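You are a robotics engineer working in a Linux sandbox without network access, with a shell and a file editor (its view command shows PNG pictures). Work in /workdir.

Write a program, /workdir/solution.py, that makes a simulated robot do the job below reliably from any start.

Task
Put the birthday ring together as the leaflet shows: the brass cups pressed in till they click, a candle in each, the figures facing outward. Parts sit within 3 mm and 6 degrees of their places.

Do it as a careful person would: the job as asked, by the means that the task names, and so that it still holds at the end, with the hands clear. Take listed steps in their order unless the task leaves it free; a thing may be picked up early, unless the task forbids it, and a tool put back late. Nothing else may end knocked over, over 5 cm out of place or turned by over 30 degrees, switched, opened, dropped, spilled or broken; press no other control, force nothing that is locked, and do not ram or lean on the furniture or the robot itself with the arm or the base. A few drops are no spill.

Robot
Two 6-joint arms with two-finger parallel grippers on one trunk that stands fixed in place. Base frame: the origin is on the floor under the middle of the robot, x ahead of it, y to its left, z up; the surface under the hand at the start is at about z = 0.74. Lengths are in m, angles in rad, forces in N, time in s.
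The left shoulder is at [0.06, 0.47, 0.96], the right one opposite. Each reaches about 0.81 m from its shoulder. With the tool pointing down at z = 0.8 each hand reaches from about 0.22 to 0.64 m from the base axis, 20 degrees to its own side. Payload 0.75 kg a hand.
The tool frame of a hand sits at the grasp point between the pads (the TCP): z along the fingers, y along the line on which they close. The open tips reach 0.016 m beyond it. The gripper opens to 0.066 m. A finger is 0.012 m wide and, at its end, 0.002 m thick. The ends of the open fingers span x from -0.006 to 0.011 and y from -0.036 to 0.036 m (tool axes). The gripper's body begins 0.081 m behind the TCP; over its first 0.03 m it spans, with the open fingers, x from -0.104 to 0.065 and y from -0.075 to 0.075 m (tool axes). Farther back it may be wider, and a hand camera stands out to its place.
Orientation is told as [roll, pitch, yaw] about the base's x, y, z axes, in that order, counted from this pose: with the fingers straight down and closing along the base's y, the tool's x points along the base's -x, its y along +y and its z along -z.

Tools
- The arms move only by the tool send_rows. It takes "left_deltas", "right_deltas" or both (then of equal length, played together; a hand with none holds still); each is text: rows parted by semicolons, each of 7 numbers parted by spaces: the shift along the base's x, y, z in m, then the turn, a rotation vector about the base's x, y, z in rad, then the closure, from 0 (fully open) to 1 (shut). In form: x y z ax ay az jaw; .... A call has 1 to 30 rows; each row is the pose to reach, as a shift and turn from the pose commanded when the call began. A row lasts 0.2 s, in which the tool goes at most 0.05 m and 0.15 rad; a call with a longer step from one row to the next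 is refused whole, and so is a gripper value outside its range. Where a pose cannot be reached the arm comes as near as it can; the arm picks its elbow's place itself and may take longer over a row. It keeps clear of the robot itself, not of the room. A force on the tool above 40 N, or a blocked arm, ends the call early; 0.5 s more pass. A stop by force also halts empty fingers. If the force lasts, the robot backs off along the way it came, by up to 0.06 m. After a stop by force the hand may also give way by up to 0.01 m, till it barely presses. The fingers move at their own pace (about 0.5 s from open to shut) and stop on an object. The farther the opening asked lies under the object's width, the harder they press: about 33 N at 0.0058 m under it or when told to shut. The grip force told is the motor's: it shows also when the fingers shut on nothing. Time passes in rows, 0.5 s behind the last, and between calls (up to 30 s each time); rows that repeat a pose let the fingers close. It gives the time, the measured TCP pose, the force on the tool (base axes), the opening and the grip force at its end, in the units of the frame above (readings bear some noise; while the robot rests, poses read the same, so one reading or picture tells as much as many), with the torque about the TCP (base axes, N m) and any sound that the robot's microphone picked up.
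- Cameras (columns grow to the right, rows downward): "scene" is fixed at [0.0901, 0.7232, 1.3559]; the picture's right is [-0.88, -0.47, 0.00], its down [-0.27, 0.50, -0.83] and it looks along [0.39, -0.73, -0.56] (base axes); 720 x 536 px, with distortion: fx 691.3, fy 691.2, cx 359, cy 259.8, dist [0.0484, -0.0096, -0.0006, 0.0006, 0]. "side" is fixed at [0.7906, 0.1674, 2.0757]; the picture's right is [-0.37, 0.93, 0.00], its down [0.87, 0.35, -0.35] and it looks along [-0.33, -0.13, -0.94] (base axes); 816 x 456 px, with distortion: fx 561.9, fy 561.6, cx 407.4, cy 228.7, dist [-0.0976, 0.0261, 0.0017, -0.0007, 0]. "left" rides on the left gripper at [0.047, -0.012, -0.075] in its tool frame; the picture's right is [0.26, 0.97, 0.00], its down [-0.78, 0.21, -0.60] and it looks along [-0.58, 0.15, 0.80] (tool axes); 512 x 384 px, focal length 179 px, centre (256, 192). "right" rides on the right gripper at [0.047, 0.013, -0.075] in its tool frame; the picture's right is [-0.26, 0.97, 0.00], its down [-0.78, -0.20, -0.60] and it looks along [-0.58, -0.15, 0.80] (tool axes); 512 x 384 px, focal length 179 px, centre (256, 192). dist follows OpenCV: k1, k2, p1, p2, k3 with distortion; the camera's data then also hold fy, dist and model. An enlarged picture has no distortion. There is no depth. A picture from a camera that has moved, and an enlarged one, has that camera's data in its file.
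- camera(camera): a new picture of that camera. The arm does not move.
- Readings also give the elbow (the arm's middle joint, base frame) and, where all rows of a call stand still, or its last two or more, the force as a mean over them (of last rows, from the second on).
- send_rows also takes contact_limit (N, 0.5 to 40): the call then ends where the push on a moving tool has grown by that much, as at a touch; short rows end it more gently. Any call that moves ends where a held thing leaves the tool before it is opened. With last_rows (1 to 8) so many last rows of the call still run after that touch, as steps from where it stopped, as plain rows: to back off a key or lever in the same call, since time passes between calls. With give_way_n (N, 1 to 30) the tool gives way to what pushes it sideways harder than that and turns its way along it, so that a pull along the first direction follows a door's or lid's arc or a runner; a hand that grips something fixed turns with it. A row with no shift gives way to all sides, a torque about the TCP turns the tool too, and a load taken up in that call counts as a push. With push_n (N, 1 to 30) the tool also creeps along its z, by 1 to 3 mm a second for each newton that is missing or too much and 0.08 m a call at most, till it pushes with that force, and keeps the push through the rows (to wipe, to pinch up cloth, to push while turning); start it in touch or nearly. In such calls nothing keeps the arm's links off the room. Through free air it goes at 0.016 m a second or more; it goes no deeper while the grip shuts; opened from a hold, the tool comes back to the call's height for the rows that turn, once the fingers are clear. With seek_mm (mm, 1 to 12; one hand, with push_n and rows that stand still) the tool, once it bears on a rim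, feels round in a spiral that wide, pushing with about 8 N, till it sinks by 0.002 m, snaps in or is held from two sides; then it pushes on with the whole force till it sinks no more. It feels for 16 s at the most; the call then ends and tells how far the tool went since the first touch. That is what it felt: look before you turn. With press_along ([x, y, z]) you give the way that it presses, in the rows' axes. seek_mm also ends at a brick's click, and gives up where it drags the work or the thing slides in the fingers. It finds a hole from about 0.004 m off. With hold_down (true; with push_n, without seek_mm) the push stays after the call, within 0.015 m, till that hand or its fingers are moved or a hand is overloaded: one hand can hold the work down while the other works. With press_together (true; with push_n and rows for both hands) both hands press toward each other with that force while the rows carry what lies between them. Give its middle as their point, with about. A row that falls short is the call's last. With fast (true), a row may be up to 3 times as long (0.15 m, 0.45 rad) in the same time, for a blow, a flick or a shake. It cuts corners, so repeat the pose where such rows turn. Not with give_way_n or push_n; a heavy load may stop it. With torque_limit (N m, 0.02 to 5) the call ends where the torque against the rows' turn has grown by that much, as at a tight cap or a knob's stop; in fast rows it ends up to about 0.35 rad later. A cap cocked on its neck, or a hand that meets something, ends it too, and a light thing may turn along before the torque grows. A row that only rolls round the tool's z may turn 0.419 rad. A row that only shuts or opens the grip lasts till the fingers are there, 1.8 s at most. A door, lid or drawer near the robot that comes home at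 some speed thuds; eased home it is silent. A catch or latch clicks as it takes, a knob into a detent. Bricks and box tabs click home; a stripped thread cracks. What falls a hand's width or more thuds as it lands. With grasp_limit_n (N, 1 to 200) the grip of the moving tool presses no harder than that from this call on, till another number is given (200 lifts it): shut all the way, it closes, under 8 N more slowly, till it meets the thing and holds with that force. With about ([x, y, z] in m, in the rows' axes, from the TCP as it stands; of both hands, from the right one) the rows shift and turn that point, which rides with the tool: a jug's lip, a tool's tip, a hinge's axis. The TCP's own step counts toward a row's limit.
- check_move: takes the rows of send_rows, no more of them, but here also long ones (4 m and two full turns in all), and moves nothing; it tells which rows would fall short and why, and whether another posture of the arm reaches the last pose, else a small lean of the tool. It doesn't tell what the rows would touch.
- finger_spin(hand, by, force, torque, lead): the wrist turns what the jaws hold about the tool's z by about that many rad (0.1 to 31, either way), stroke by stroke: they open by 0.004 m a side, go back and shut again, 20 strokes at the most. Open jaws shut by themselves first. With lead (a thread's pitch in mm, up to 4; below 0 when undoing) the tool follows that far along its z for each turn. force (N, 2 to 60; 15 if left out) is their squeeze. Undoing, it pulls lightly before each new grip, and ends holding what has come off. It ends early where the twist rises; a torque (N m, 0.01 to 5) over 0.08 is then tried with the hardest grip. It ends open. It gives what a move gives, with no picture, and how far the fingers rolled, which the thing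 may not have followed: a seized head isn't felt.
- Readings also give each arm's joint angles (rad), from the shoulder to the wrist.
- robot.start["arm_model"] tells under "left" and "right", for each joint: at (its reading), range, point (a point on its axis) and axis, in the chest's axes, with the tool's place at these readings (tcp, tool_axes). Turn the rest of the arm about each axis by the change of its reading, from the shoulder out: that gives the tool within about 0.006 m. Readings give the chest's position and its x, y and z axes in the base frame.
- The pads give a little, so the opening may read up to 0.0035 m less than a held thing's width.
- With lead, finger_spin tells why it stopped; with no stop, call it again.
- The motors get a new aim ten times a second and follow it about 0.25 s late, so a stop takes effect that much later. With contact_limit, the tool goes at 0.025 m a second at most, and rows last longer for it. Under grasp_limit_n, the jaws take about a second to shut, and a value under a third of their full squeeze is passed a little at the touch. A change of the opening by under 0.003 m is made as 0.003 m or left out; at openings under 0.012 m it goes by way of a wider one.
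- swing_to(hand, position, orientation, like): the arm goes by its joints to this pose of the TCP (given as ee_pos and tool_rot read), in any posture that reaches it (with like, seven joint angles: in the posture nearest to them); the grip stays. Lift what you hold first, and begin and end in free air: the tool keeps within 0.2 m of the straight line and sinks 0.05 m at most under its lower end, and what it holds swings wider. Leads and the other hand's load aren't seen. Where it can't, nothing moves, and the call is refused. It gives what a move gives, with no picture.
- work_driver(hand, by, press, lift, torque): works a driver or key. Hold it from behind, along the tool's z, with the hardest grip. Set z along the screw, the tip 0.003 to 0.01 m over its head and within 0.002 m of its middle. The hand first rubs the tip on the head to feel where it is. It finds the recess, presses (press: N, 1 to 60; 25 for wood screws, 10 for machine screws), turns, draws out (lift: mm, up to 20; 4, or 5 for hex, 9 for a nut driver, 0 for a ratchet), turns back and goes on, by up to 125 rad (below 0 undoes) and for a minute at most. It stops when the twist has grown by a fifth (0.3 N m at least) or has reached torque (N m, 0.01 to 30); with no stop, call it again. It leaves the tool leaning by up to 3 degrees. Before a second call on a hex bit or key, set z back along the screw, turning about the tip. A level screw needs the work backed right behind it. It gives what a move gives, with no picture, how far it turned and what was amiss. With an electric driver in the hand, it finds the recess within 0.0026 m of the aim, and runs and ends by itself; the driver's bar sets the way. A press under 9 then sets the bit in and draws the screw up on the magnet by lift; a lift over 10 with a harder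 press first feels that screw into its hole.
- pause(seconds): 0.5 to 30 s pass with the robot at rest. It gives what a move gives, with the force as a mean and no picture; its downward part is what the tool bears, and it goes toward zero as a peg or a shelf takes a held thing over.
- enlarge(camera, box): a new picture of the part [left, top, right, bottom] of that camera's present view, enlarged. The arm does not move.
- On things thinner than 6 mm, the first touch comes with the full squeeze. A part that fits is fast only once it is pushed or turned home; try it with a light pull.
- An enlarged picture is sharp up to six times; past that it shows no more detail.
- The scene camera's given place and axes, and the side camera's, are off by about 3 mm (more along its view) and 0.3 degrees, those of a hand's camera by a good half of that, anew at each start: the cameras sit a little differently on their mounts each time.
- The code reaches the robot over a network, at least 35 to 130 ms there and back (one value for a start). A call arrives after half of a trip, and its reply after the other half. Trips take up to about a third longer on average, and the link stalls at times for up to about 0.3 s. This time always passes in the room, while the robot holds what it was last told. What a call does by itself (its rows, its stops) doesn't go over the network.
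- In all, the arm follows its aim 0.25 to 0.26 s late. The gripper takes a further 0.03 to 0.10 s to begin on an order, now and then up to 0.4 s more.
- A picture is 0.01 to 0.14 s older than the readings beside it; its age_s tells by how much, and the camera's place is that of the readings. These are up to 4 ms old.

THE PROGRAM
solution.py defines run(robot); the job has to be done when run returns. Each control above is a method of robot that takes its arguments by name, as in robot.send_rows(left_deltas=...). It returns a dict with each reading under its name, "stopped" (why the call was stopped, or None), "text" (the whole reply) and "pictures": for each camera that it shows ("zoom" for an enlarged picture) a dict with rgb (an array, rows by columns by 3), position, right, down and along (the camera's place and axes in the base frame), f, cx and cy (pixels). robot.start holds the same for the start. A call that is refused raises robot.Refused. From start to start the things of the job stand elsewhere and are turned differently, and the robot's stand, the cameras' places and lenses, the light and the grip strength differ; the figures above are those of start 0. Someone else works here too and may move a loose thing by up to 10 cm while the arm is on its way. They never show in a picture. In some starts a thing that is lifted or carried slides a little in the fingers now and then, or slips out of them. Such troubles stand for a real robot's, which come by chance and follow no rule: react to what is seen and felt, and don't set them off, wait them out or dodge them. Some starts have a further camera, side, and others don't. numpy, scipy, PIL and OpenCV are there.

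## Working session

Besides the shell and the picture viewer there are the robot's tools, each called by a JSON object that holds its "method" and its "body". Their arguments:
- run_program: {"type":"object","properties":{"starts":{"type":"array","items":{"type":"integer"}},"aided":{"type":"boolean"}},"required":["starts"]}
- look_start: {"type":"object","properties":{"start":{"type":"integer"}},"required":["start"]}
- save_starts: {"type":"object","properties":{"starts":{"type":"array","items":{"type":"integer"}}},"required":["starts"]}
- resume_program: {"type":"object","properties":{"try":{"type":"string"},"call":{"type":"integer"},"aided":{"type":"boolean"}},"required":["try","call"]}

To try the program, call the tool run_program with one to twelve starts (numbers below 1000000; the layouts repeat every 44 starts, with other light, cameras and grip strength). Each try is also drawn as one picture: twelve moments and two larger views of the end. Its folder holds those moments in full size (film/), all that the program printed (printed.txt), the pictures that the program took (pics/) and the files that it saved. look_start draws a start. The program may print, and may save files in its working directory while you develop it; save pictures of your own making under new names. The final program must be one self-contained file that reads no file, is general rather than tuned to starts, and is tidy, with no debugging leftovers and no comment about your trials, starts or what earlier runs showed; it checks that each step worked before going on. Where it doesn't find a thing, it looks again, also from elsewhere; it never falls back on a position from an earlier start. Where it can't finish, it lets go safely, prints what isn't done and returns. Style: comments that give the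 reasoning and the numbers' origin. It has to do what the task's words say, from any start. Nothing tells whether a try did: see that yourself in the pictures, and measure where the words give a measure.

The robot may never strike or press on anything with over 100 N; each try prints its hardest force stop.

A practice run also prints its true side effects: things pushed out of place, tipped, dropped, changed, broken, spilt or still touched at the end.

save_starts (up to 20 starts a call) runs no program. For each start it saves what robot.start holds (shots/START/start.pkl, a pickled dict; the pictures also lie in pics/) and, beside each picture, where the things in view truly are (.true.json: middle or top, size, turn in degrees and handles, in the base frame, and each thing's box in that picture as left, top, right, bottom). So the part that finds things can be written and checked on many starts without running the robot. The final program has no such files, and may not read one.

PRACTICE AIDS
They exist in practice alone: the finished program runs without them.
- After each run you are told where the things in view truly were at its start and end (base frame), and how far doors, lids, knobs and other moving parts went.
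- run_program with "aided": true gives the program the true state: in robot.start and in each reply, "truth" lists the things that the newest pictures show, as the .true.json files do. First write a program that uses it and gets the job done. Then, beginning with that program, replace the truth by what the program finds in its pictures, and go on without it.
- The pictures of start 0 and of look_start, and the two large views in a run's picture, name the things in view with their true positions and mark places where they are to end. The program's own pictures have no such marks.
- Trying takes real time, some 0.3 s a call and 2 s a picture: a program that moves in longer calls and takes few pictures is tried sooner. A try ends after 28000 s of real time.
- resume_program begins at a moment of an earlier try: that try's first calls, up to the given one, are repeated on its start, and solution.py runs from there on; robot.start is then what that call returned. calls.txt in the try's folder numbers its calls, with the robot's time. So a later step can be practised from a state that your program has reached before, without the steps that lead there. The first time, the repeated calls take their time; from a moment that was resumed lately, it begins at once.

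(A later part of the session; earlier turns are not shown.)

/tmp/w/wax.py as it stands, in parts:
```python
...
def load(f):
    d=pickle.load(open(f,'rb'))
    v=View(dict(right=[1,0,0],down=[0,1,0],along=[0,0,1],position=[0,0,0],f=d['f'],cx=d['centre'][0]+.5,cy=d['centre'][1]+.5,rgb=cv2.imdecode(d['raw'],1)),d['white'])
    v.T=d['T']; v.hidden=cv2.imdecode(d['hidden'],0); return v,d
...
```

```bash
cd /workdir; ls; ls tools; ls runs | tail -20
```

```text
calib.pkl
keep
pics
runs
shots
solution.py
src
start0
tools
__pycache__
auto.py
build.py
calib_data.py
calib_fit.py
ctx.sh
dbg.py
dev.py
drops.py
exp.py
exp_sag.py
exp_survey.py
finger.py
kin.py
ld.py
mont.py
moves.py
repics.py
stub.sh
sub.py
sum.sh
surv.py
t_col.py
t_find.py
t_grip.py
t_leaf.py
t_plan.py
t_round.py
t_sag.py
t_site.py
t_spot.py
t_survey.py
t_table.py
tries.py
truth.py
055_start21
055_start29
056_start265
056_start271
056_start272
056_start274
056_start277
056_start278
056_start280
056_start282
056_start288
056_start301
056_start306
056_start307
057_start12
057_start2
057_start20
057_start33
057_start5
057_start9
```

```bash
cd /workdir; cat /tmp/w/feas.py; echo ------; cat tools/t_leaf.py; echo -----; cat tools/build.py; cat src/header.txt
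```

```text
import sys,glob,pickle; sys.path[:0]=['/workdir/src','/workdir/tools']
from k_job import *
seen=set()
for f in sorted(glob.glob('/workdir/runs/*/end.pkl'),reverse=True):
    s=int(f.split('start')[1].split('/')[0])
    try: job=pickle.load(open(f,'rb'))
    except Exception as e: continue
    if job.undone(): continue
    w=job.world
    try: w.fixed=fixed_room(w.table)
    except Exception as e: print(f,e); continue
    out=[]
    for th in (job.places[2].thing,w.of_kind('five')[0]):
        st=Stand(w,th.kind,th.T,w.room(th)); i,j=np.unravel_index(st.costs.argmin(),st.costs.shape)
        out.append('%5.1f lean %3d'%(st.costs.min(),GRIPS[th.kind][j].lean))
    print(f.split('/')[3],s%44,*out)
------
from t_survey import *
from scipy.optimize import minimize
np.set_printoptions(precision=3)
def plane(x,y,yaw,lean): return pose(rot_z(yaw)@rot_y(lean)@np.array([[0,0,-1],[-1,0,0],[0,1,0.]]),(x,y,TABLE))
def rectify(v,T,u0,u1,h,res):
    u,w=np.meshgrid(np.arange(u0,u1,res),np.arange(h,0,-res)); return seen_at(v,apply(T,np.stack([u,w,0*u],-1)),v.rgb,v.hidden)
ims=[]
for s in (0,10,18,37):
    arms,V,known,TB=loadcal(s); W=[V[i] for i in(8,17,3,5,14,7,16)]
    def cost(p,res=.003):
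        R=[rectify(v,plane(p[0],0,p[1],p[2]),-.15,.15,.2,res) for v in W]; G=[]
        for im,w in R: g=np.log(im+10); g=g-cv2.GaussianBlur(g,(0,0),4); G.append(g*(w>0)[...,None])
        S=sum(G); return -((S**2).sum()-sum((g**2).sum() for g in G))/sum((g**2).sum() for g in G)
    p=min(([x,0,l] for x in np.arange(.55,.75,.008) for l in(.3,.4,.5)),key=lambda p:cost(p,.006))
    o=minimize(cost,p,method='Nelder-Mead',options=dict(initial_simplex=p+np.vstack([np.zeros(3),np.diag([.005,.03,.04])]),xatol=5e-4,fatol=1e-3)); p=o.x; print(s,p,o.fun)
    R=[rectify(v,plane(p[0],0,p[1],p[2]),-.36,.36,.34,.001) for v in W]
    im=sum(i*(w**2)[...,None] for i,w in R)/(sum(w**2 for i,w in R)[...,None]+1e-9); im=np.clip(im,0,255).astype(np.uint8)
    for u in range(10,720,50): im[::4,u]=(255,0,0); cv2.putText(im,str(u-360),(u+1,10),0,.35,(255,0,255))
    for w in range(40,340,50): im[w,::4]=(255,0,0)
    ims.append(im)
mont(ims,'/tmp/a.png',2,720)
-----
# concatenates src/*.py into one file:  python3 tools/build.py [OUT]
import glob,re,sys
parts=[open('/workdir/src/header.txt').read().rstrip('\n')+'\n']
for i,f in enumerate(sorted(glob.glob('/workdir/src/[a-z]_*.py'))):
    s=re.sub(r'^from [a-z]_\w+ import \*\n+','',open(f).read())
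    parts.append(('\n' if i==0 else '\n\n')+s.rstrip('\n')+'\n')
out=sys.argv[1] if len(sys.argv)>1 else '/workdir/solution.py'
open(out,'w').write(''.join(parts)); compile(''.join(parts),out,'exec'); print(out,sum(p.count('\n') for p in parts),'lines')
"""Puts the birthday ring together: four quarters, five cups, five candles and three figures.

The hands' own cameras do all the seeing. A first tour over the table finds the parts and shows how
far each arm truly lies from its readings. Then the leaflet's steps are done in their order, each as
look, pick, look, place and look again; whatever has moved, slid or dropped is searched for anew.
"""
```

```bash
cd /workdir; cat src/f_table.py | head -150; ls shots | head -60; ls shots/3 shots/3/pics
```

```text
from e_finding import *


# ---------------------------------------------------------------- what else is on the table

LEAFLET_SIZE = np.array([420, 305]) * MM     # A3 on a stand that leans back by 30 degrees
LEAFLET_AXES = rot_y(30 * DEG) @ np.array([[0, 0, -1], [-1, 0, 0], [0, 1, 0.0]])
# Patches of plain colour in its drawings: mm right of its middle and up from the table.
LEAFLET_SPOTS = {"blue": [(-178, 222), (-153, 232), (-130, 230), (88, 76), (101, 78)],
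                 "green": [(-81, 228), (-74, 208), (71, 48), (76, 35), (-135, 45)],
                 "yellow": [(45, 206), (75, 211), (88, 25), (112, 28), (-100, 23)],
                 "red": [(175, 240), (181, 222), (124, 58), (118, 70), (-70, 52)]}


def find_leaflet(views):
    """The leaflet's pose (x right, y up its face, z out of it), or None if no view shows it."""
    def match(places):
        score = 0.0
        for colour, spots in LEAFLET_SPOTS.items():
            x, y, z = (np.array(spots) * MM @ LEAFLET_AXES[:, :2].T).T
            c, s = np.cos(places[:, 2:]), np.sin(places[:, 2:])
            points = np.stack([places[:, :1] + c * x - s * y, places[:, 1:2] + s * x + c * y,
                               TABLE + z + 0 * c], -1)
            seen = [seen_at(view, points, view.likeness(colour), view.hidden) for view in views]
            score += (sum(like * weight for like, weight in seen)
                      / (sum(weight for _, weight in seen) + 0.02)).mean(1)
        return score / len(LEAFLET_SPOTS)

    place, span = np.array([0.65, 0.0, 0.0]), np.array([0.15, 0.3, 12 * DEG])
    for steps in (np.array([8 * MM, 8 * MM, 4 * DEG]), np.array([2 * MM, 2 * MM, 0.7 * DEG])):
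        axes = [np.arange(-reach, reach + step / 2, step) for reach, step in zip(span, steps)]
        places = place + np.stack(np.meshgrid(*axes), -1).reshape(-1, 3)
        score = match(places)
        place, span = places[score > 0.95 * score.max()].mean(0), 1.5 * steps
    return flat(*place) @ pose(LEAFLET_AXES) if score.max() > 0.4 else None


def bareness(view):
    """How much each pixel looks like the bare table: pale, and not much darker than in a shadow."""
    light = view.rgb.mean(2)
    pale = np.clip((0.20 - np.hypot(*chroma(view.rgb))) / 0.08, 0, 1)
    usual = np.percentile(light[(pale > 0.5) & (view.hidden == 0)], 70) if pale.any() else 255
    return (pale * np.clip((light / usual - 0.22) / 0.1, 0, 1)).astype(np.float32)


class Table:
    """Where the table top is bare, and how high the racks and other people's things stand on it."""

    def __init__(self, views, parts):
        self.leaflet = find_leaflet(views)
        points = grid_points(AREA, TABLE + LAYERS[0])
        self.cells = points[..., :2]
        total, weights, clear = 0.01, 0.01, []
        for view in views:
            known = np.zeros_like(view.hidden)
            for kind, T in parts:
                known |= cv2.dilate(view.draw(SOLIDS[kind], T), np.ones((7, 7), np.uint8))
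            bare = bareness(view)
            clear.append(cv2.erode(np.max([bare, view.likeness("wood"), known], 0), np.ones((5, 5))))
            bare, weight = seen_at(view, points, bare, view.hidden | known)
            total, weights = total + bare * np.sqrt(weight), weights + np.sqrt(weight)
        share = total / weights
        covered = share < 0.6

        # The floor shows along the map's near border; thin dark lines must not tie things to it.
        solid = ndimage.binary_opening(np.pad(covered, 2, "edge"), np.ones((4, 4)))[2:-2, 2:-2]
        labels, _ = ndimage.label(solid)
        floor = np.isin(labels, labels[0][labels[0] > 0])
        behind = np.zeros_like(floor)
        if self.leaflet is not None:
            behind = leaflet_distance(self.leaflet, points) < 3 * MM
        rim = ndimage.binary_dilation(floor, iterations=5)     # it lies in the robot's shadow
        taken = ndimage.binary_opening(covered & ~rim & ~behind, np.ones((3, 3)))

        # The gap to the next table shows only as a faint line, but a cup set down on it would tip.
        # So lines are sought that are under 2 cm wide and run straight ahead for 18 cm.
        dips = ndimage.maximum_filter(ndimage.grey_closing(share, (1, 7)) - share, (1, 3)) * ~behind
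        gap = ndimage.binary_dilation(ndimage.median_filter(dips, (61, 1)) > 0.08, np.ones((61, 3)))

        # The wooden racks are boards 20 mm thick. Above that, the space over a taken cell is
        # empty from where one view sees the table, a board or a known part through it.
        steps = np.arange(22, 200, 4) * MM
        stacks = points[taken][:, None] * [1, 1, 0] + np.outer(TABLE + steps, UP)
        empty = np.zeros(stacks.shape[:2], bool)
        for view, image in zip(views, clear):
            bare, weight = seen_at(view, stacks, image, view.hidden)
            empty |= (bare > 0.7) & (weight > 0)
        empty[:, -1] = True
        self.heights = np.zeros(taken.shape)
        self.heights[taken] = steps[empty.argmax(1)]

        under_parts = np.zeros_like(covered)
        for kind, T in parts:
            for x, y, radius, _ in columns(kind, T):
                under_parts |= norm(self.cells - [x, y]) < radius + 12 * MM
        self.bare = ((weights > 0.06) | under_parts) & ~taken & ~floor & ~behind & ~gap
        self.room = ndimage.distance_transform_edt(np.pad(self.bare, 1))[1:-1, 1:-1] * CELL
        tops = ndimage.maximum_filter(self.heights, 2, origin=-1)[::2, ::2]
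        self.columns = np.c_[self.cells[::2, ::2][tops > 0] + CELL / 2,
                             np.full((tops > 0).sum(), CELL), TABLE + tops[tops > 0]]

    def room_at(self, places):
        """The radius of the bare patch round each of these places."""
        index = np.clip(np.rint((places - AREA[0]) / CELL).astype(int), 0, np.array(self.room.shape) - 1)
        return self.room[index[..., 0], index[..., 1]]


def leaflet_distance(leaflet, points):
    """Distance from the leaflet and from the space behind it that its stand takes up."""
    u, v, out = np.moveaxis(apply(inverse(leaflet), points), -1, 0)
    beyond = np.maximum([np.abs(u) - LEAFLET_SIZE[0] / 2, v - LEAFLET_SIZE[1], out], 0)
    return np.sqrt((beyond ** 2).sum(0))


def columns(kind, T):
    """A part as upright cylinders that contain it: rows of x, y, radius and top."""
    if kind in QUARTERS:
        angle = np.linspace(-42, 42, 13) * DEG
        spine = np.vstack([np.c_[r * np.sin(angle), r * np.cos(angle) - 82, 0 * angle + 18]
                           for r in (69, 82, 95)] + [[64.3, -30.4, 18]])
        return np.insert(apply(T, spine * MM), 2, 9.5 * MM, axis=1)
    if kind in FIGURES and T[2, 2] > 0.9:
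        half, top = corners(kind).max(0)[::2]
        spine = apply(T, [(x, 0, top) for x in np.linspace(-1, 1, 5) * (half - 5 * MM)] + [(0, 0, 17 * MM)])
        return np.insert(spine, 2, [7 * MM] * 5 + [11 * MM], axis=1)
    if abs(T[2, 2]) > 0.9:
        radius, top = corners(kind).max(0)[::2]
        ends = apply(T, np.outer([0, 0.5, 1], UP * top))
        return np.c_[ends[:, :2], [radius] * 3, np.maximum(ends[:, 2], ends[[0, 0, 2], 2])]
    # A lying part is covered by thin columns over its corners and its core.
    points = apply(T, np.vstack([corners(kind), CORES[kind]]))
    cells = np.unique(np.rint(points[:, :2] / (5 * MM)), axis=0) * 5 * MM
    return np.c_[cells, np.tile([6 * MM if kind == "candle" else 4 * MM, points[:, 2].max()], (len(cells), 1))]
0
1
10
11
12
13
14
15
16
17
18
19
2
20
21
22
23
24
25
26
27
28
29
3
30
31
32
33
34
35
36
37
38
39
4
40
41
42
43
44
45
46
47
5
6
7
8
88
89
9
shots/3:
pics
start.pkl

shots/3/pics:
000_left.json
000_left.png
000_left.true.json
000_right.json
000_right.png
000_right.true.json
000_scene.json
000_scene.png
000_scene.true.json
000_side.json
000_side.png
000_side.true.json
```

```bash
cd /workdir; cat shots/3/pics/000_scene.json; echo; python3 -c "
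import json
d=json.load(open('shots/3/pics/000_scene.true.json')); 
print(type(d)); 
for t in (d if isinstance(d,list) else d.get('things',d)): print(t)
" | cut -c1-250; sed -n 1,140p src/c_vision.py; cat tools/dev.py; ls runs/056_start265 runs/056_start265/pics | head -80
```

```text
{"position": [0.9146, -0.4044, 1.5336], "right": [0.4394, 0.8983, 0.0], "down": [0.6869, -0.336, -0.6444], "along": [-0.5789, 0.2831, -0.7647], "f": 605.1, "cx": 359.0, "cy": 259.8, "fy": 605.0, "dist": [0.0484, -0.0096, -0.0006, 0.0006, 0], "model": "radial", "age_s": 0.054}
<class 'dict'>
{'name': 'ring quarter', 'centre': [0.523, -0.04, 0.749], 'size': [0.148, 0.062, 0.018], 'yaw': 91.0, 'tilt': 0, 'foot_top_z': [0.74, 0.758], 'box': [422, 308, 513, 361]}
{'name': 'ring quarter', 'centre': [0.323, 0.094, 0.749], 'size': [0.148, 0.062, 0.018], 'yaw': 120.0, 'tilt': 0, 'foot_top_z': [0.74, 0.758], 'box': [444, 192, 500, 248]}
{'name': 'ring quarter', 'centre': [0.39, -0.089, 0.749], 'size': [0.148, 0.062, 0.018], 'yaw': 54.0, 'tilt': 0, 'foot_top_z': [0.74, 0.758], 'box': [351, 263, 440, 304]}
{'name': 'ring quarter', 'centre': [0.492, 0.131, 0.749], 'size': [0.148, 0.062, 0.018], 'yaw': -54.0, 'tilt': 0, 'foot_top_z': [0.74, 0.758], 'box': [512, 247, 566, 315]}
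{'name': 'birthday candle', 'centre': [0.574, -0.225, 0.785], 'size': [0.012, 0.012, 0.08], 'yaw': -177.0, 'tilt': 0, 'foot_top_z': [0.745, 0.825], 'box': [367, 379, 376, 409]}
{'name': 'birthday candle', 'centre': [0.576, -0.264, 0.785], 'size': [0.012, 0.012, 0.08], 'yaw': -177.0, 'tilt': 0, 'foot_top_z': [0.745, 0.825], 'box': [342, 392, 352, 422]}
{'name': 'birthday candle', 'centre': [0.578, -0.303, 0.785], 'size': [0.012, 0.012, 0.08], 'yaw': -177.0, 'tilt': 0, 'foot_top_z': [0.745, 0.825], 'box': [315, 405, 326, 435]}
{'name': 'birthday candle', 'centre': [0.581, -0.342, 0.785], 'size': [0.012, 0.012, 0.08], 'yaw': -177.0, 'tilt': 0, 'foot_top_z': [0.745, 0.825], 'box': [286, 420, 301, 449]}
{'name': 'birthday candle', 'centre': [0.583, -0.381, 0.785], 'size': [0.012, 0.012, 0.08], 'yaw': -177.0, 'tilt': 0, 'foot_top_z': [0.745, 0.825], 'box': [258, 435, 273, 464]}
{'name': 'heart figure', 'centre': [0.564, -0.44, 0.764], 'size': [0.042, 0.022, 0.048], 'yaw': 157.0, 'tilt': 0, 'foot_top_z': [0.74, 0.788], 'box': [210, 443, 230, 477]}
{'name': 'flower figure', 'centre': [0.316, -0.369, 0.768], 'size': [0.039, 0.022, 0.057], 'yaw': 140.0, 'tilt': 0, 'foot_top_z': [0.74, 0.797], 'box': [205, 285, 224, 317]}
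{'name': 'five figure', 'centre': [0.415, -0.277, 0.771], 'size': [0.025, 0.022, 0.062], 'yaw': -6.0, 'tilt': 0, 'foot_top_z': [0.74, 0.802], 'box': [286, 309, 302, 343]}
{'name': 'brass candle cup', 'centre': [0.286, -0.096, 0.752], 'size': [0.025, 0.025, 0.025], 'yaw': -163.0, 'tilt': 0, 'foot_top_z': [0.74, 0.765], 'box': [357, 229, 370, 247]}
{'name': 'brass candle cup', 'centre': [0.377, -0.329, 0.752], 'size': [0.025, 0.025, 0.025], 'yaw': -102.0, 'tilt': 0, 'foot_top_z': [0.74, 0.765], 'box': [245, 317, 262, 336]}
{'name': 'brass candle cup', 'centre': [0.52, -0.373, 0.752], 'size': [0.025, 0.025, 0.025], 'yaw': -84.0, 'tilt': 0, 'foot_top_z': [0.74, 0.765], 'box': [248, 405, 267, 426]}
{'name': 'brass candle cup', 'centre': [0.318, -0.244, 0.752], 'size': [0.025, 0.025, 0.025], 'yaw': 51.0, 'tilt': 0, 'foot_top_z': [0.74, 0.765], 'box': [283, 271, 298, 290]}
from b_shapes import *


# ---------------------------------------------------------------- pictures

# Hue and strength of each colour in the plane (log R/G, log B/G), with the table as white:
# hue, half width of the hue (degrees), and the strengths between which it is that colour.
# Yellow lies at -78 degrees, but turns to -95 where bright light burns out its red.
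COLOURS = {"blue": (134, 22, 0.20, 9), "green": (-138, 25, 0.20, 9), "yellow": (-84, 18, 0.36, 9),
           "red": (-2, 14, 0.36, 9), "brass": (-73, 15, 0.40, 9), "orange": (-48, 13, 0.48, 9),
           "pink": (17, 20, 0.20, 0.62), "purple": (63, 20, 0.22, 9), "wax": (-72, 11, 0.14, 0.42),
           "tinted wax": (-62, 45, 0.10, 0.90), "wood": (-58, 22, 0.16, 0.70)}


def chroma(rgb):
    level = np.log(rgb + 8.0)      # the 8 keeps the grain of dark pixels from counting as colour
    return level[..., 0] - level[..., 1], level[..., 2] - level[..., 1]


def likeness(rgb, colour):
    """How much white-balanced pixels look like a colour, from 0 to 1."""
    hue, width, weakest, strongest = COLOURS[colour]
    a, b = chroma(rgb)
    strength = np.hypot(a, b)
    off = np.abs(wrap(np.arctan2(b, a) - hue * DEG)) / (width * DEG)
    return (np.clip(2.0 - 1.5 * off, 0, 1) * np.clip((strength / weakest - 0.7) / 0.6, 0, 1)
            * np.clip((1.15 - strength / strongest) / 0.3, 0, 1))


class View:
    """A picture with its camera; T takes camera axes (right, down, along) to the base frame."""

    def __init__(self, picture, white):
        self.T = pose(np.c_[picture["right"], picture["down"], picture["along"]], picture["position"])
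        u, _, vt = np.linalg.svd(self.T[:3, :3])
        self.T[:3, :3] = u @ vt
        self.f = picture["f"]
        self.centre = np.array([picture["cx"], picture["cy"]]) - 0.5
        self.raw = np.asarray(picture["rgb"])
        self.size = np.array(self.raw.shape[1::-1])
        self.hidden = np.zeros(self.raw.shape[:2], np.uint8)
        self.balance(white)

    def balance(self, white):
        # Burnt-out pixels have lost the light's colour cast, so they are left as they are.
        rgb = cv2.GaussianBlur(self.raw.astype(np.float32), (0, 0), 0.6)
        burnt = np.clip((rgb.min(2, keepdims=True) - 205) / 45, 0, 1)
        self.rgb = (rgb / (white + burnt * (1 - white))).astype(np.float32)
        self.maps = {}

    def likeness(self, colour):
        if colour not in self.maps:
            self.maps[colour] = (255 * likeness(self.rgb, colour)).astype(np.uint8)
        return self.maps[colour].astype(np.float32) / 255

    def project(self, points):
        local = (points - self.T[:3, 3]) @ self.T[:3, :3]
        return local[..., :2] / np.maximum(local[..., 2:], 0.003) * self.f + self.centre

    def depth(self, points):
        return (points - self.T[:3, 3]) @ self.T[:3, 2]

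    def ray(self, pixels):
        d = (np.asarray(pixels, float) - self.centre) / self.f
        return np.concatenate([d, np.ones_like(d[..., :1])], -1) @ self.T[:3, :3].T

    def on_plane(self, pixels, z):
        d = self.ray(pixels)
        return self.T[:3, 3] + d * ((z - self.T[2, 3]) / np.minimum(d[..., 2:], -1e-3))

    def inside(self, pixels, border=0):
        return ((pixels >= border) & (pixels <= self.size - 1 - border)).all(-1)

    def sample(self, pixels, image=None):
        """The picture's values on a two-dimensional array of pixels."""
        return cv2.remap(self.rgb if image is None else image, pixels.astype(np.float32), None,
                         cv2.INTER_LINEAR, borderMode=cv2.BORDER_REPLICATE)

    def lookup(self, mask, pixels):
        u, v = np.clip(np.rint(pixels), 0, self.size - 1).astype(int).T
        return mask[v, u] > 0

    def draw(self, solids, T):
        """The silhouette of solids at the pose T."""
        mask = np.zeros_like(self.hidden)
        eye = apply(inverse(T), self.T[:3, 3])
        for solid in solids:
            front = solid.facing(eye)
            corners = [solid.rings[i][None] for i in (0, -1) if front[i, 0]]
            for faces in corners + [solid.quads[front[1:-1]]]:
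                points = apply(T, faces)
                points = points[(self.depth(points) > 0.003).all(-1)]
                pixels = np.rint(np.clip(self.project(points), -3000, 3000) * 8).astype(np.int32)
                shown = ((pixels.max(1) > 0) & (pixels.min(1) < 8 * self.size)).all(-1)
                for polygon in pixels[shown]:
                    cv2.fillPoly(mask, [polygon], 1, shift=3)
        return mask


def table_white(rgb):
    """The light's colour cast, taken from the commonest pale colour in a picture."""
    pixels = rgb[::3, ::3].reshape(-1, 3).astype(np.float32)
    pixels = pixels[(pixels.min(1) > 85) & (pixels.max(1) < 245)]
    if len(pixels) < 200:
        return np.ones(3, np.float32)
    a, b = chroma(pixels)
    near = np.hypot(a - 0.04, b + 0.06) < 0.2
    for _ in range(4):
        if near.sum() < 100:
            return np.ones(3, np.float32)
        near = np.hypot(a - np.median(a[near]), b - np.median(b[near])) < 0.05
    return np.median(pixels[near] / pixels[near].mean(1, keepdims=True), 0)


# ---------------------------------------------------------------- fitting shapes to pictures

def spread(shift, tilt, axes=np.eye(3)):
    """Information matrix of a pose from its standard deviations along and about some axes."""
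    blocks = [axes @ np.diag(1.0 / np.square(np.broadcast_to(s, 3))) @ axes.T for s in (shift, tilt)]
    return np.block([[blocks[0], np.zeros((3, 3))], [np.zeros((3, 3)), blocks[1]]])


class Body:
    """A shape whose pose is being fitted, with what was known of that pose before.

    Sunk is the length of its foot that may be hidden in a hole. Cups holds the poses, in a
    quarter's own frame, of the cups that sit in it.
    """

    def __init__(self, kind, T, prior, sunk=-1.0):
        self.kind, self.T, self.before, self.prior, self.sunk = kind, T.copy(), T.copy(), prior, sunk
        self.cups = []
        self.count = self.matched = 0

    def pieces(self):
        return [self] + [Body("cup", self.T @ seat, None, DEPTH["cup"] + 0.5 * MM) for seat in self.cups]

    @property
    def score(self):
        """The share of the outline in view that lies on edges of the right colour."""
# dev harness: logs and overlays round the real modules
import sys,pickle,os,time,traceback; sys.path[:0]=['/workdir/src','/workdir/tools']
import k_job, j_errand, h_world, i_plan, d_arm, c_vision
from k_job import *
from dbg import overlay
np.set_printoptions(precision=1,suppress=True,linewidth=200)
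F=open('log.txt','a'); ROBOT=[None]; N=[0]; JOB=[None]
def log(*a): print(*a,file=F,flush=True)
def mm(v): return np.array(v)*1000
class Spy:
    USUAL=('time','left_','right_','chest','stops so far','right joints allow','left joints allow')
    def __init__(s,r): s.r=r; s.n=0; s.t=0
    seen=[]; tcp=[np.zeros(3)]
    def truth(s,r):
        t=r.get('truth') or []
        if isinstance(t,dict): t=t.get('things',[])
        tcp=s.tcp=[np.array(r[h+'_ee_pos']) for h in('left','right') if h+'_ee_pos' in r] or s.tcp
        for x in t:
            c=np.array(x['centre']); n=x['name']
            if any(n==m and norm(c-d)<0.006 for m,d in s.seen): continue
            job=JOB[0]; e=job and job.errand
            if e and e.held is not None and min(norm(c-p) for p in tcp)<0.08: continue
            s.seen.append((n,c))
            if job and job.world.table is not None:
                near=min([norm(apply(th.T,CORES[th.kind].mean(0))[:2]-c[:2]) for th in job.world.things if th.kind in n.split() or (th.kind in QUARTERS and 'quarter' in n)],default=1)
                if near>0.015: log('MOVED',s.n,n,c.round(3).tolist(),'tilt',x.get('tilt'),'from belief %.0f mm'%(near*1000))
    def __getattr__(s,k):
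        f=getattr(s.r,k)
        if not callable(f) or k=='Refused': return f
        def g(**kw):
            if s.n>=s.most: raise Enough()
            r=f(**kw); s.n+=1; s.t=r.get('time',s.t)
            s.truth(r)
            if k not in('camera','enlarge'):
                for l in r['text'].split('\n'):
                    if not l.startswith(s.USUAL): log('    >>',s.n,k,l[:200])
            return r
        return g
def shot(view,items,tag=''):
    N[0]+=1; cv2.imwrite(f'o{N[0]:03d}{tag}.jpg',overlay(view,items)[...,::-1]); return N[0]
def save(job,name):
    w=job.world; r=w.arms[0].robot; fx=w.fixed; w.fixed=None; rs=[a.reply for a in w.arms]; e=job.errand; job.errand=None
    for a in w.arms: a.robot=None; a.reply=None
    pickle.dump(job,open(name,'wb')); w.fixed=fx; job.errand=e
    for a,x in zip(w.arms,rs): a.robot=r; a.reply=x
def restore(robot,path):
    job=pickle.load(open(path,'rb')); w=job.world; w.fixed=fixed_room(w.table); w.first_table=getattr(w,'first_table',w.table)
    for a in w.arms: a.robot=robot; a.read(robot.start)
    return job
def wrap_(cls,name,before=None,after=None):
    f=getattr(cls,name)
    def g(self,*a,**k):
        c=before(self,*a,**k) if before else None
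        r=f(self,*a,**k)
        if after: after(self,r,c,*a,**k)
        return r
    setattr(cls,name,g)
LAST=[None]
def fit_(views,bodies,*a,**k):
    if LAST[0]==(id(views[0]),ROBOT[0].n,tuple(b.kind for b in bodies)):
        H=c_vision.fit(views,bodies,*a,**k); sc=min(b.score for b in bodies)
        if sc>LAST[1]+.05: LAST[1]=sc; log('     refit',f'o{shot(views[0],bodies,bodies[-1].kind)}',*[f'{b.kind} {b.score:.2f}/{b.count} {mm(difference(b.T,T))}' for b,T in zip(bodies,LAST[2])])
        return H
    T0=[b.T.copy() for b in bodies]; v=views[0]
    rec=pickle.dumps(dict(raw=cv2.imencode('.jpg',v.raw,[1,96])[1],hidden=cv2.imencode('.png',v.hidden)[1],T=v.T,f=v.f,centre=v.centre,white=v.arm.white,bodies=bodies,args=a,tool=v.tool,arm=v.arm.name))
    H=c_vision.fit(views,bodies,*a,**k)
    LAST[:]=[(id(v),ROBOT[0].n,tuple(b.kind for b in bodies)) if bodies[0].kind!='five' or a[0] is not None or not a[1] else None,min(b.score for b in bodies),T0]
    n=shot(views[0],bodies,bodies[-1].kind); open(f'v{n:03d}.pkl','wb').write(rec)
    log('   fit',f'o{n}',*[f'{b.kind} {b.score:.2f}/{b.count} {mm(difference(b.T,T))}' for b,T in zip(bodies,T0)]); return H
h_world.fit=j_errand.fit=k_job.fit=fit_
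def things(w): return '; '.join(f"{t.kind} {t.T[0,3]:.3f},{t.T[1,3]:.3f}"+(f" y{yaw_of(t.T)/DEG:.0f}" if t.kind not in('cup','candle') else '')+(' LYING' if t.T[2,2]<.9 else '') for t in w.things if not t.seated)
_find=h_world.find
def find_(views,kind,*a,**k):
    r=_find(views,kind,*a,**k); log('   find',kind,len(views),*[f"[{c*100:.0f} {b.score*100:.0f} {b.T[0,3]:.3f},{b.T[1,3]:.3f},{b.T[2,3]:.3f} t{lean_of(b.T)/DEG:.0f}]" for b,c in sorted(r,key=lambda x:-x[1]*x[0].score)[:a[0]+2]]); return r
h_world.find=find_
def step0(job,place):
    n=ROBOT[0].n; save(job,f'j{n}.pkl'); log(f'STEP call {n} t {ROBOT[0].t:.0f}',place,'ring',mm(job.ring[:2,3]),round(yaw_of(job.ring)/DEG))
wrap_(Job,'step',step0)
wrap_(World,'survey',None,lambda w,*a:log('SURVEY',things(w)))
wrap_(World,'find_again',lambda w,t:log('FIND AGAIN',t,'call',ROBOT[0].n))
wrap_(Errand,'approach',lambda e:log('  pick',e.kind,e.arm.name,'lean',e.grip.lean,'w',mm(e.grip.width),'final',e.move.final,'SKEW %.0f'%(e.move.skew/DEG)*bool(e.move.skew),mm(e.move.start[:2,3]),'->',mm(e.move.end[:2,3]),'elbow %.2f %.2f'%tuple(e.arm.joints(T@e.grip.T)[2] for T in (e.move.start,e.move.end)),'LYING'*int(e.move.start[2,2]<.9)),lambda e,r,c:r or log('  replan'))
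wrap_(Errand,'pick',None,lambda e,r,c:log('  picked w',mm(e.arm.width).round(1),'held off',mm(difference(e.held,inverse(e.grip.T)))))
def dip1(a,r,c,T,p,span=0,height=0): d=difference(a.T@pose(None,p),T@pose(None,p)); log('   dip',ROBOT[0].n-c,'calls',mm(d),'F',a.reply[a.name+'_ft_force'])
wrap_(Arm,'dip',lambda *a,**k:ROBOT[0].n,dip1)
wrap_(Arm,'sink',lambda a,d:(ROBOT[0].n,a.T),lambda a,r,c,d:log('   sink',ROBOT[0].n-c[0],'calls, to seat',round((d-.004)*1000,1),'went',mm(difference(a.T,c[1])),'F',a.reply[a.name+'_ft_force']))
wrap_(Arm,'press',lambda a,p,f:a.T@pose(None,p),lambda a,r,c,p,f:log('   press',f,'clicked',a.clicked,mm(difference(a.T@pose(None,p),c))))
wrap_(Errand,'give_up',lambda e:log('GIVE UP holds',e.holds(),'w',mm(e.arm.width)))
wrap_(Place,'misfit',None,lambda p,r,c,*a:log('  misfit',p,'%.1f mm %.1f deg'%(r[0]*1000,r[1]/DEG)))
wrap_(Job,'look_over',lambda j:(save(j,f'j{ROBOT[0].n}.pkl'),log('LOOK OVER call',ROBOT[0].n)))
P=open('plays.txt','a')
def play1(a,r,c,aims): print(ROBOT[0].n,a.name[0],sys._getframe(2).f_code.co_name,len(aims),'q',mm(a.q).round().astype(int),'aim-q',mm(a.aim-a.q).round().astype(int),'tcp',mm(a.T[:3,3]),'F',a.reply[a.name+'_ft_force'],'w',mm(a.width),file=P,flush=True)
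wrap_(Arm,'play',None,play1)
wrap_(Arm,'dip',lambda a,T,p,span=0,height=0:print('DIP to q',mm(a.joints(T)).round().astype(int),'tcp',mm(T[:3,3]),file=P))
def swing1(a,r,c,q):
    if c[1] and np.abs(a.q-c[0]).max()>0.021: log('   DRIFT',ROBOT[0].n,a.name,mm(a.q-c[0]))
wrap_(Arm,'swing',lambda a,q:(a.q,q is a.aim),swing1)
import builtins
def print_(*a): log('PRINT',*a); None
k_job.print=print_
class Enough(BaseException): pass
def main(robot,resume=None,call=0,most=10**6):
    robot=ROBOT[0]=Spy(robot); robot.n=call; robot.most=call+most; t0=time.process_time()
    job=JOB[0]=restore(robot,resume) if resume else Job(robot)
    try:
        if not resume: job.prepare()
        job.build()
    except Trouble as t: print_('GIVING UP '+str(t))
    except Enough: return
    except Exception: log(traceback.format_exc()); print('CRASH')
    job.withdraw()
    save(job,'end.pkl'); log('END',robot.n,'t',robot.t,'cpu',round(time.process_time()-t0),[str(p) for p in job.undone()]); print('undone',len(job.undone()))
# ring squareness
from t_round import errs
def ring1(w,r,c): log('  RING call',ROBOT[0].n,errs([q.T for k in QUARTERS for q in w.of_kind(k)]))
wrap_(World,'see_ring',None,ring1)
def grasp1(e,r,c): e.gr=e.arm.T
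wrap_(Errand,'grasp',None,grasp1)
wrap_(Errand,'draw',lambda e,s:log('  DRAW',e.kind,mm(s)),None)
wrap_(Errand,'open_up',lambda e,*a:log('   let go, moved since grasp',mm(difference(e.arm.T,e.gr))) if hasattr(e,'gr') and norm(e.arm.T[:3,3]-e.gr[:3,3])<.015 else None)
wrap_(Job,'square',lambda j:j.places[3].filled and (save(j,f'j{ROBOT[0].n}.pkl'),log('SQUARE call',ROBOT[0].n)))
def each_step():
    wrap_(Job,'step',None,lambda j,r,c,p:j.world.see_ring() if j.places[3].filled and p not in (j.places[3],j.places[-1]) else None)
def end_looks():
    def more(j,r,c):
        w=j.world; ring=w.ring
        for _,arm in zip(range(3),w.look_from(j.ring[:3,3],0.27)):
            v=[arm.close_view(outline_of(q.kind,q.T),6*MM) for q in ring]
            try: w.measure(v[0],ring,more=v[1:]); log('  END RING',errs([q.T for k in QUARTERS for q in w.of_kind(k)]))
            except Trouble as t: log('  END RING',t)
    wrap_(Job,'look_over',None,more)
runs/056_start265:
calls.txt
end.pkl
film
film.png
j114.pkl
j137.pkl
j158.pkl
j191.pkl
j233.pkl
j255.pkl
j263.pkl
j285.pkl
j297.pkl
j320.pkl
j327.pkl
j353.pkl
j388.pkl
j413.pkl
j430.pkl
j437.pkl
j459.pkl
j479.pkl
j536.pkl
j562.pkl
j565.pkl
j591.pkl
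j621.pkl
j64.pkl
j644.pkl
j670.pkl
j694.pkl
j723.pkl
j729.pkl
j750.pkl
j756.pkl
j81.pkl
j97.pkl
log.txt
o001cup.jpg
o002cup.jpg
o003cup.jpg
o004cup.jpg
o005cup.jpg
o006cup.jpg
o007cup.jpg
o008cup.jpg
o009blue.jpg
o010blue.jpg
o011blue.jpg
o012blue.jpg
o013green.jpg
o014green.jpg
o015blue.jpg
o016green.jpg
o017green.jpg
o018yellow.jpg
o019yellow.jpg
o020green.jpg
o021yellow.jpg
o022yellow.jpg
o023red.jpg
o024red.jpg
o025yellow.jpg
o026blue.jpg
o027red.jpg
o028red.jpg
o029red.jpg
o030yellow.jpg
o031red.jpg
o032yellow.jpg
o033red.jpg
o034cup.jpg
o035cup.jpg
o036blue.jpg
o037cup.jpg
o038cup.jpg
o039blue.jpg
o040cup.jpg
o041cup.jpg
```

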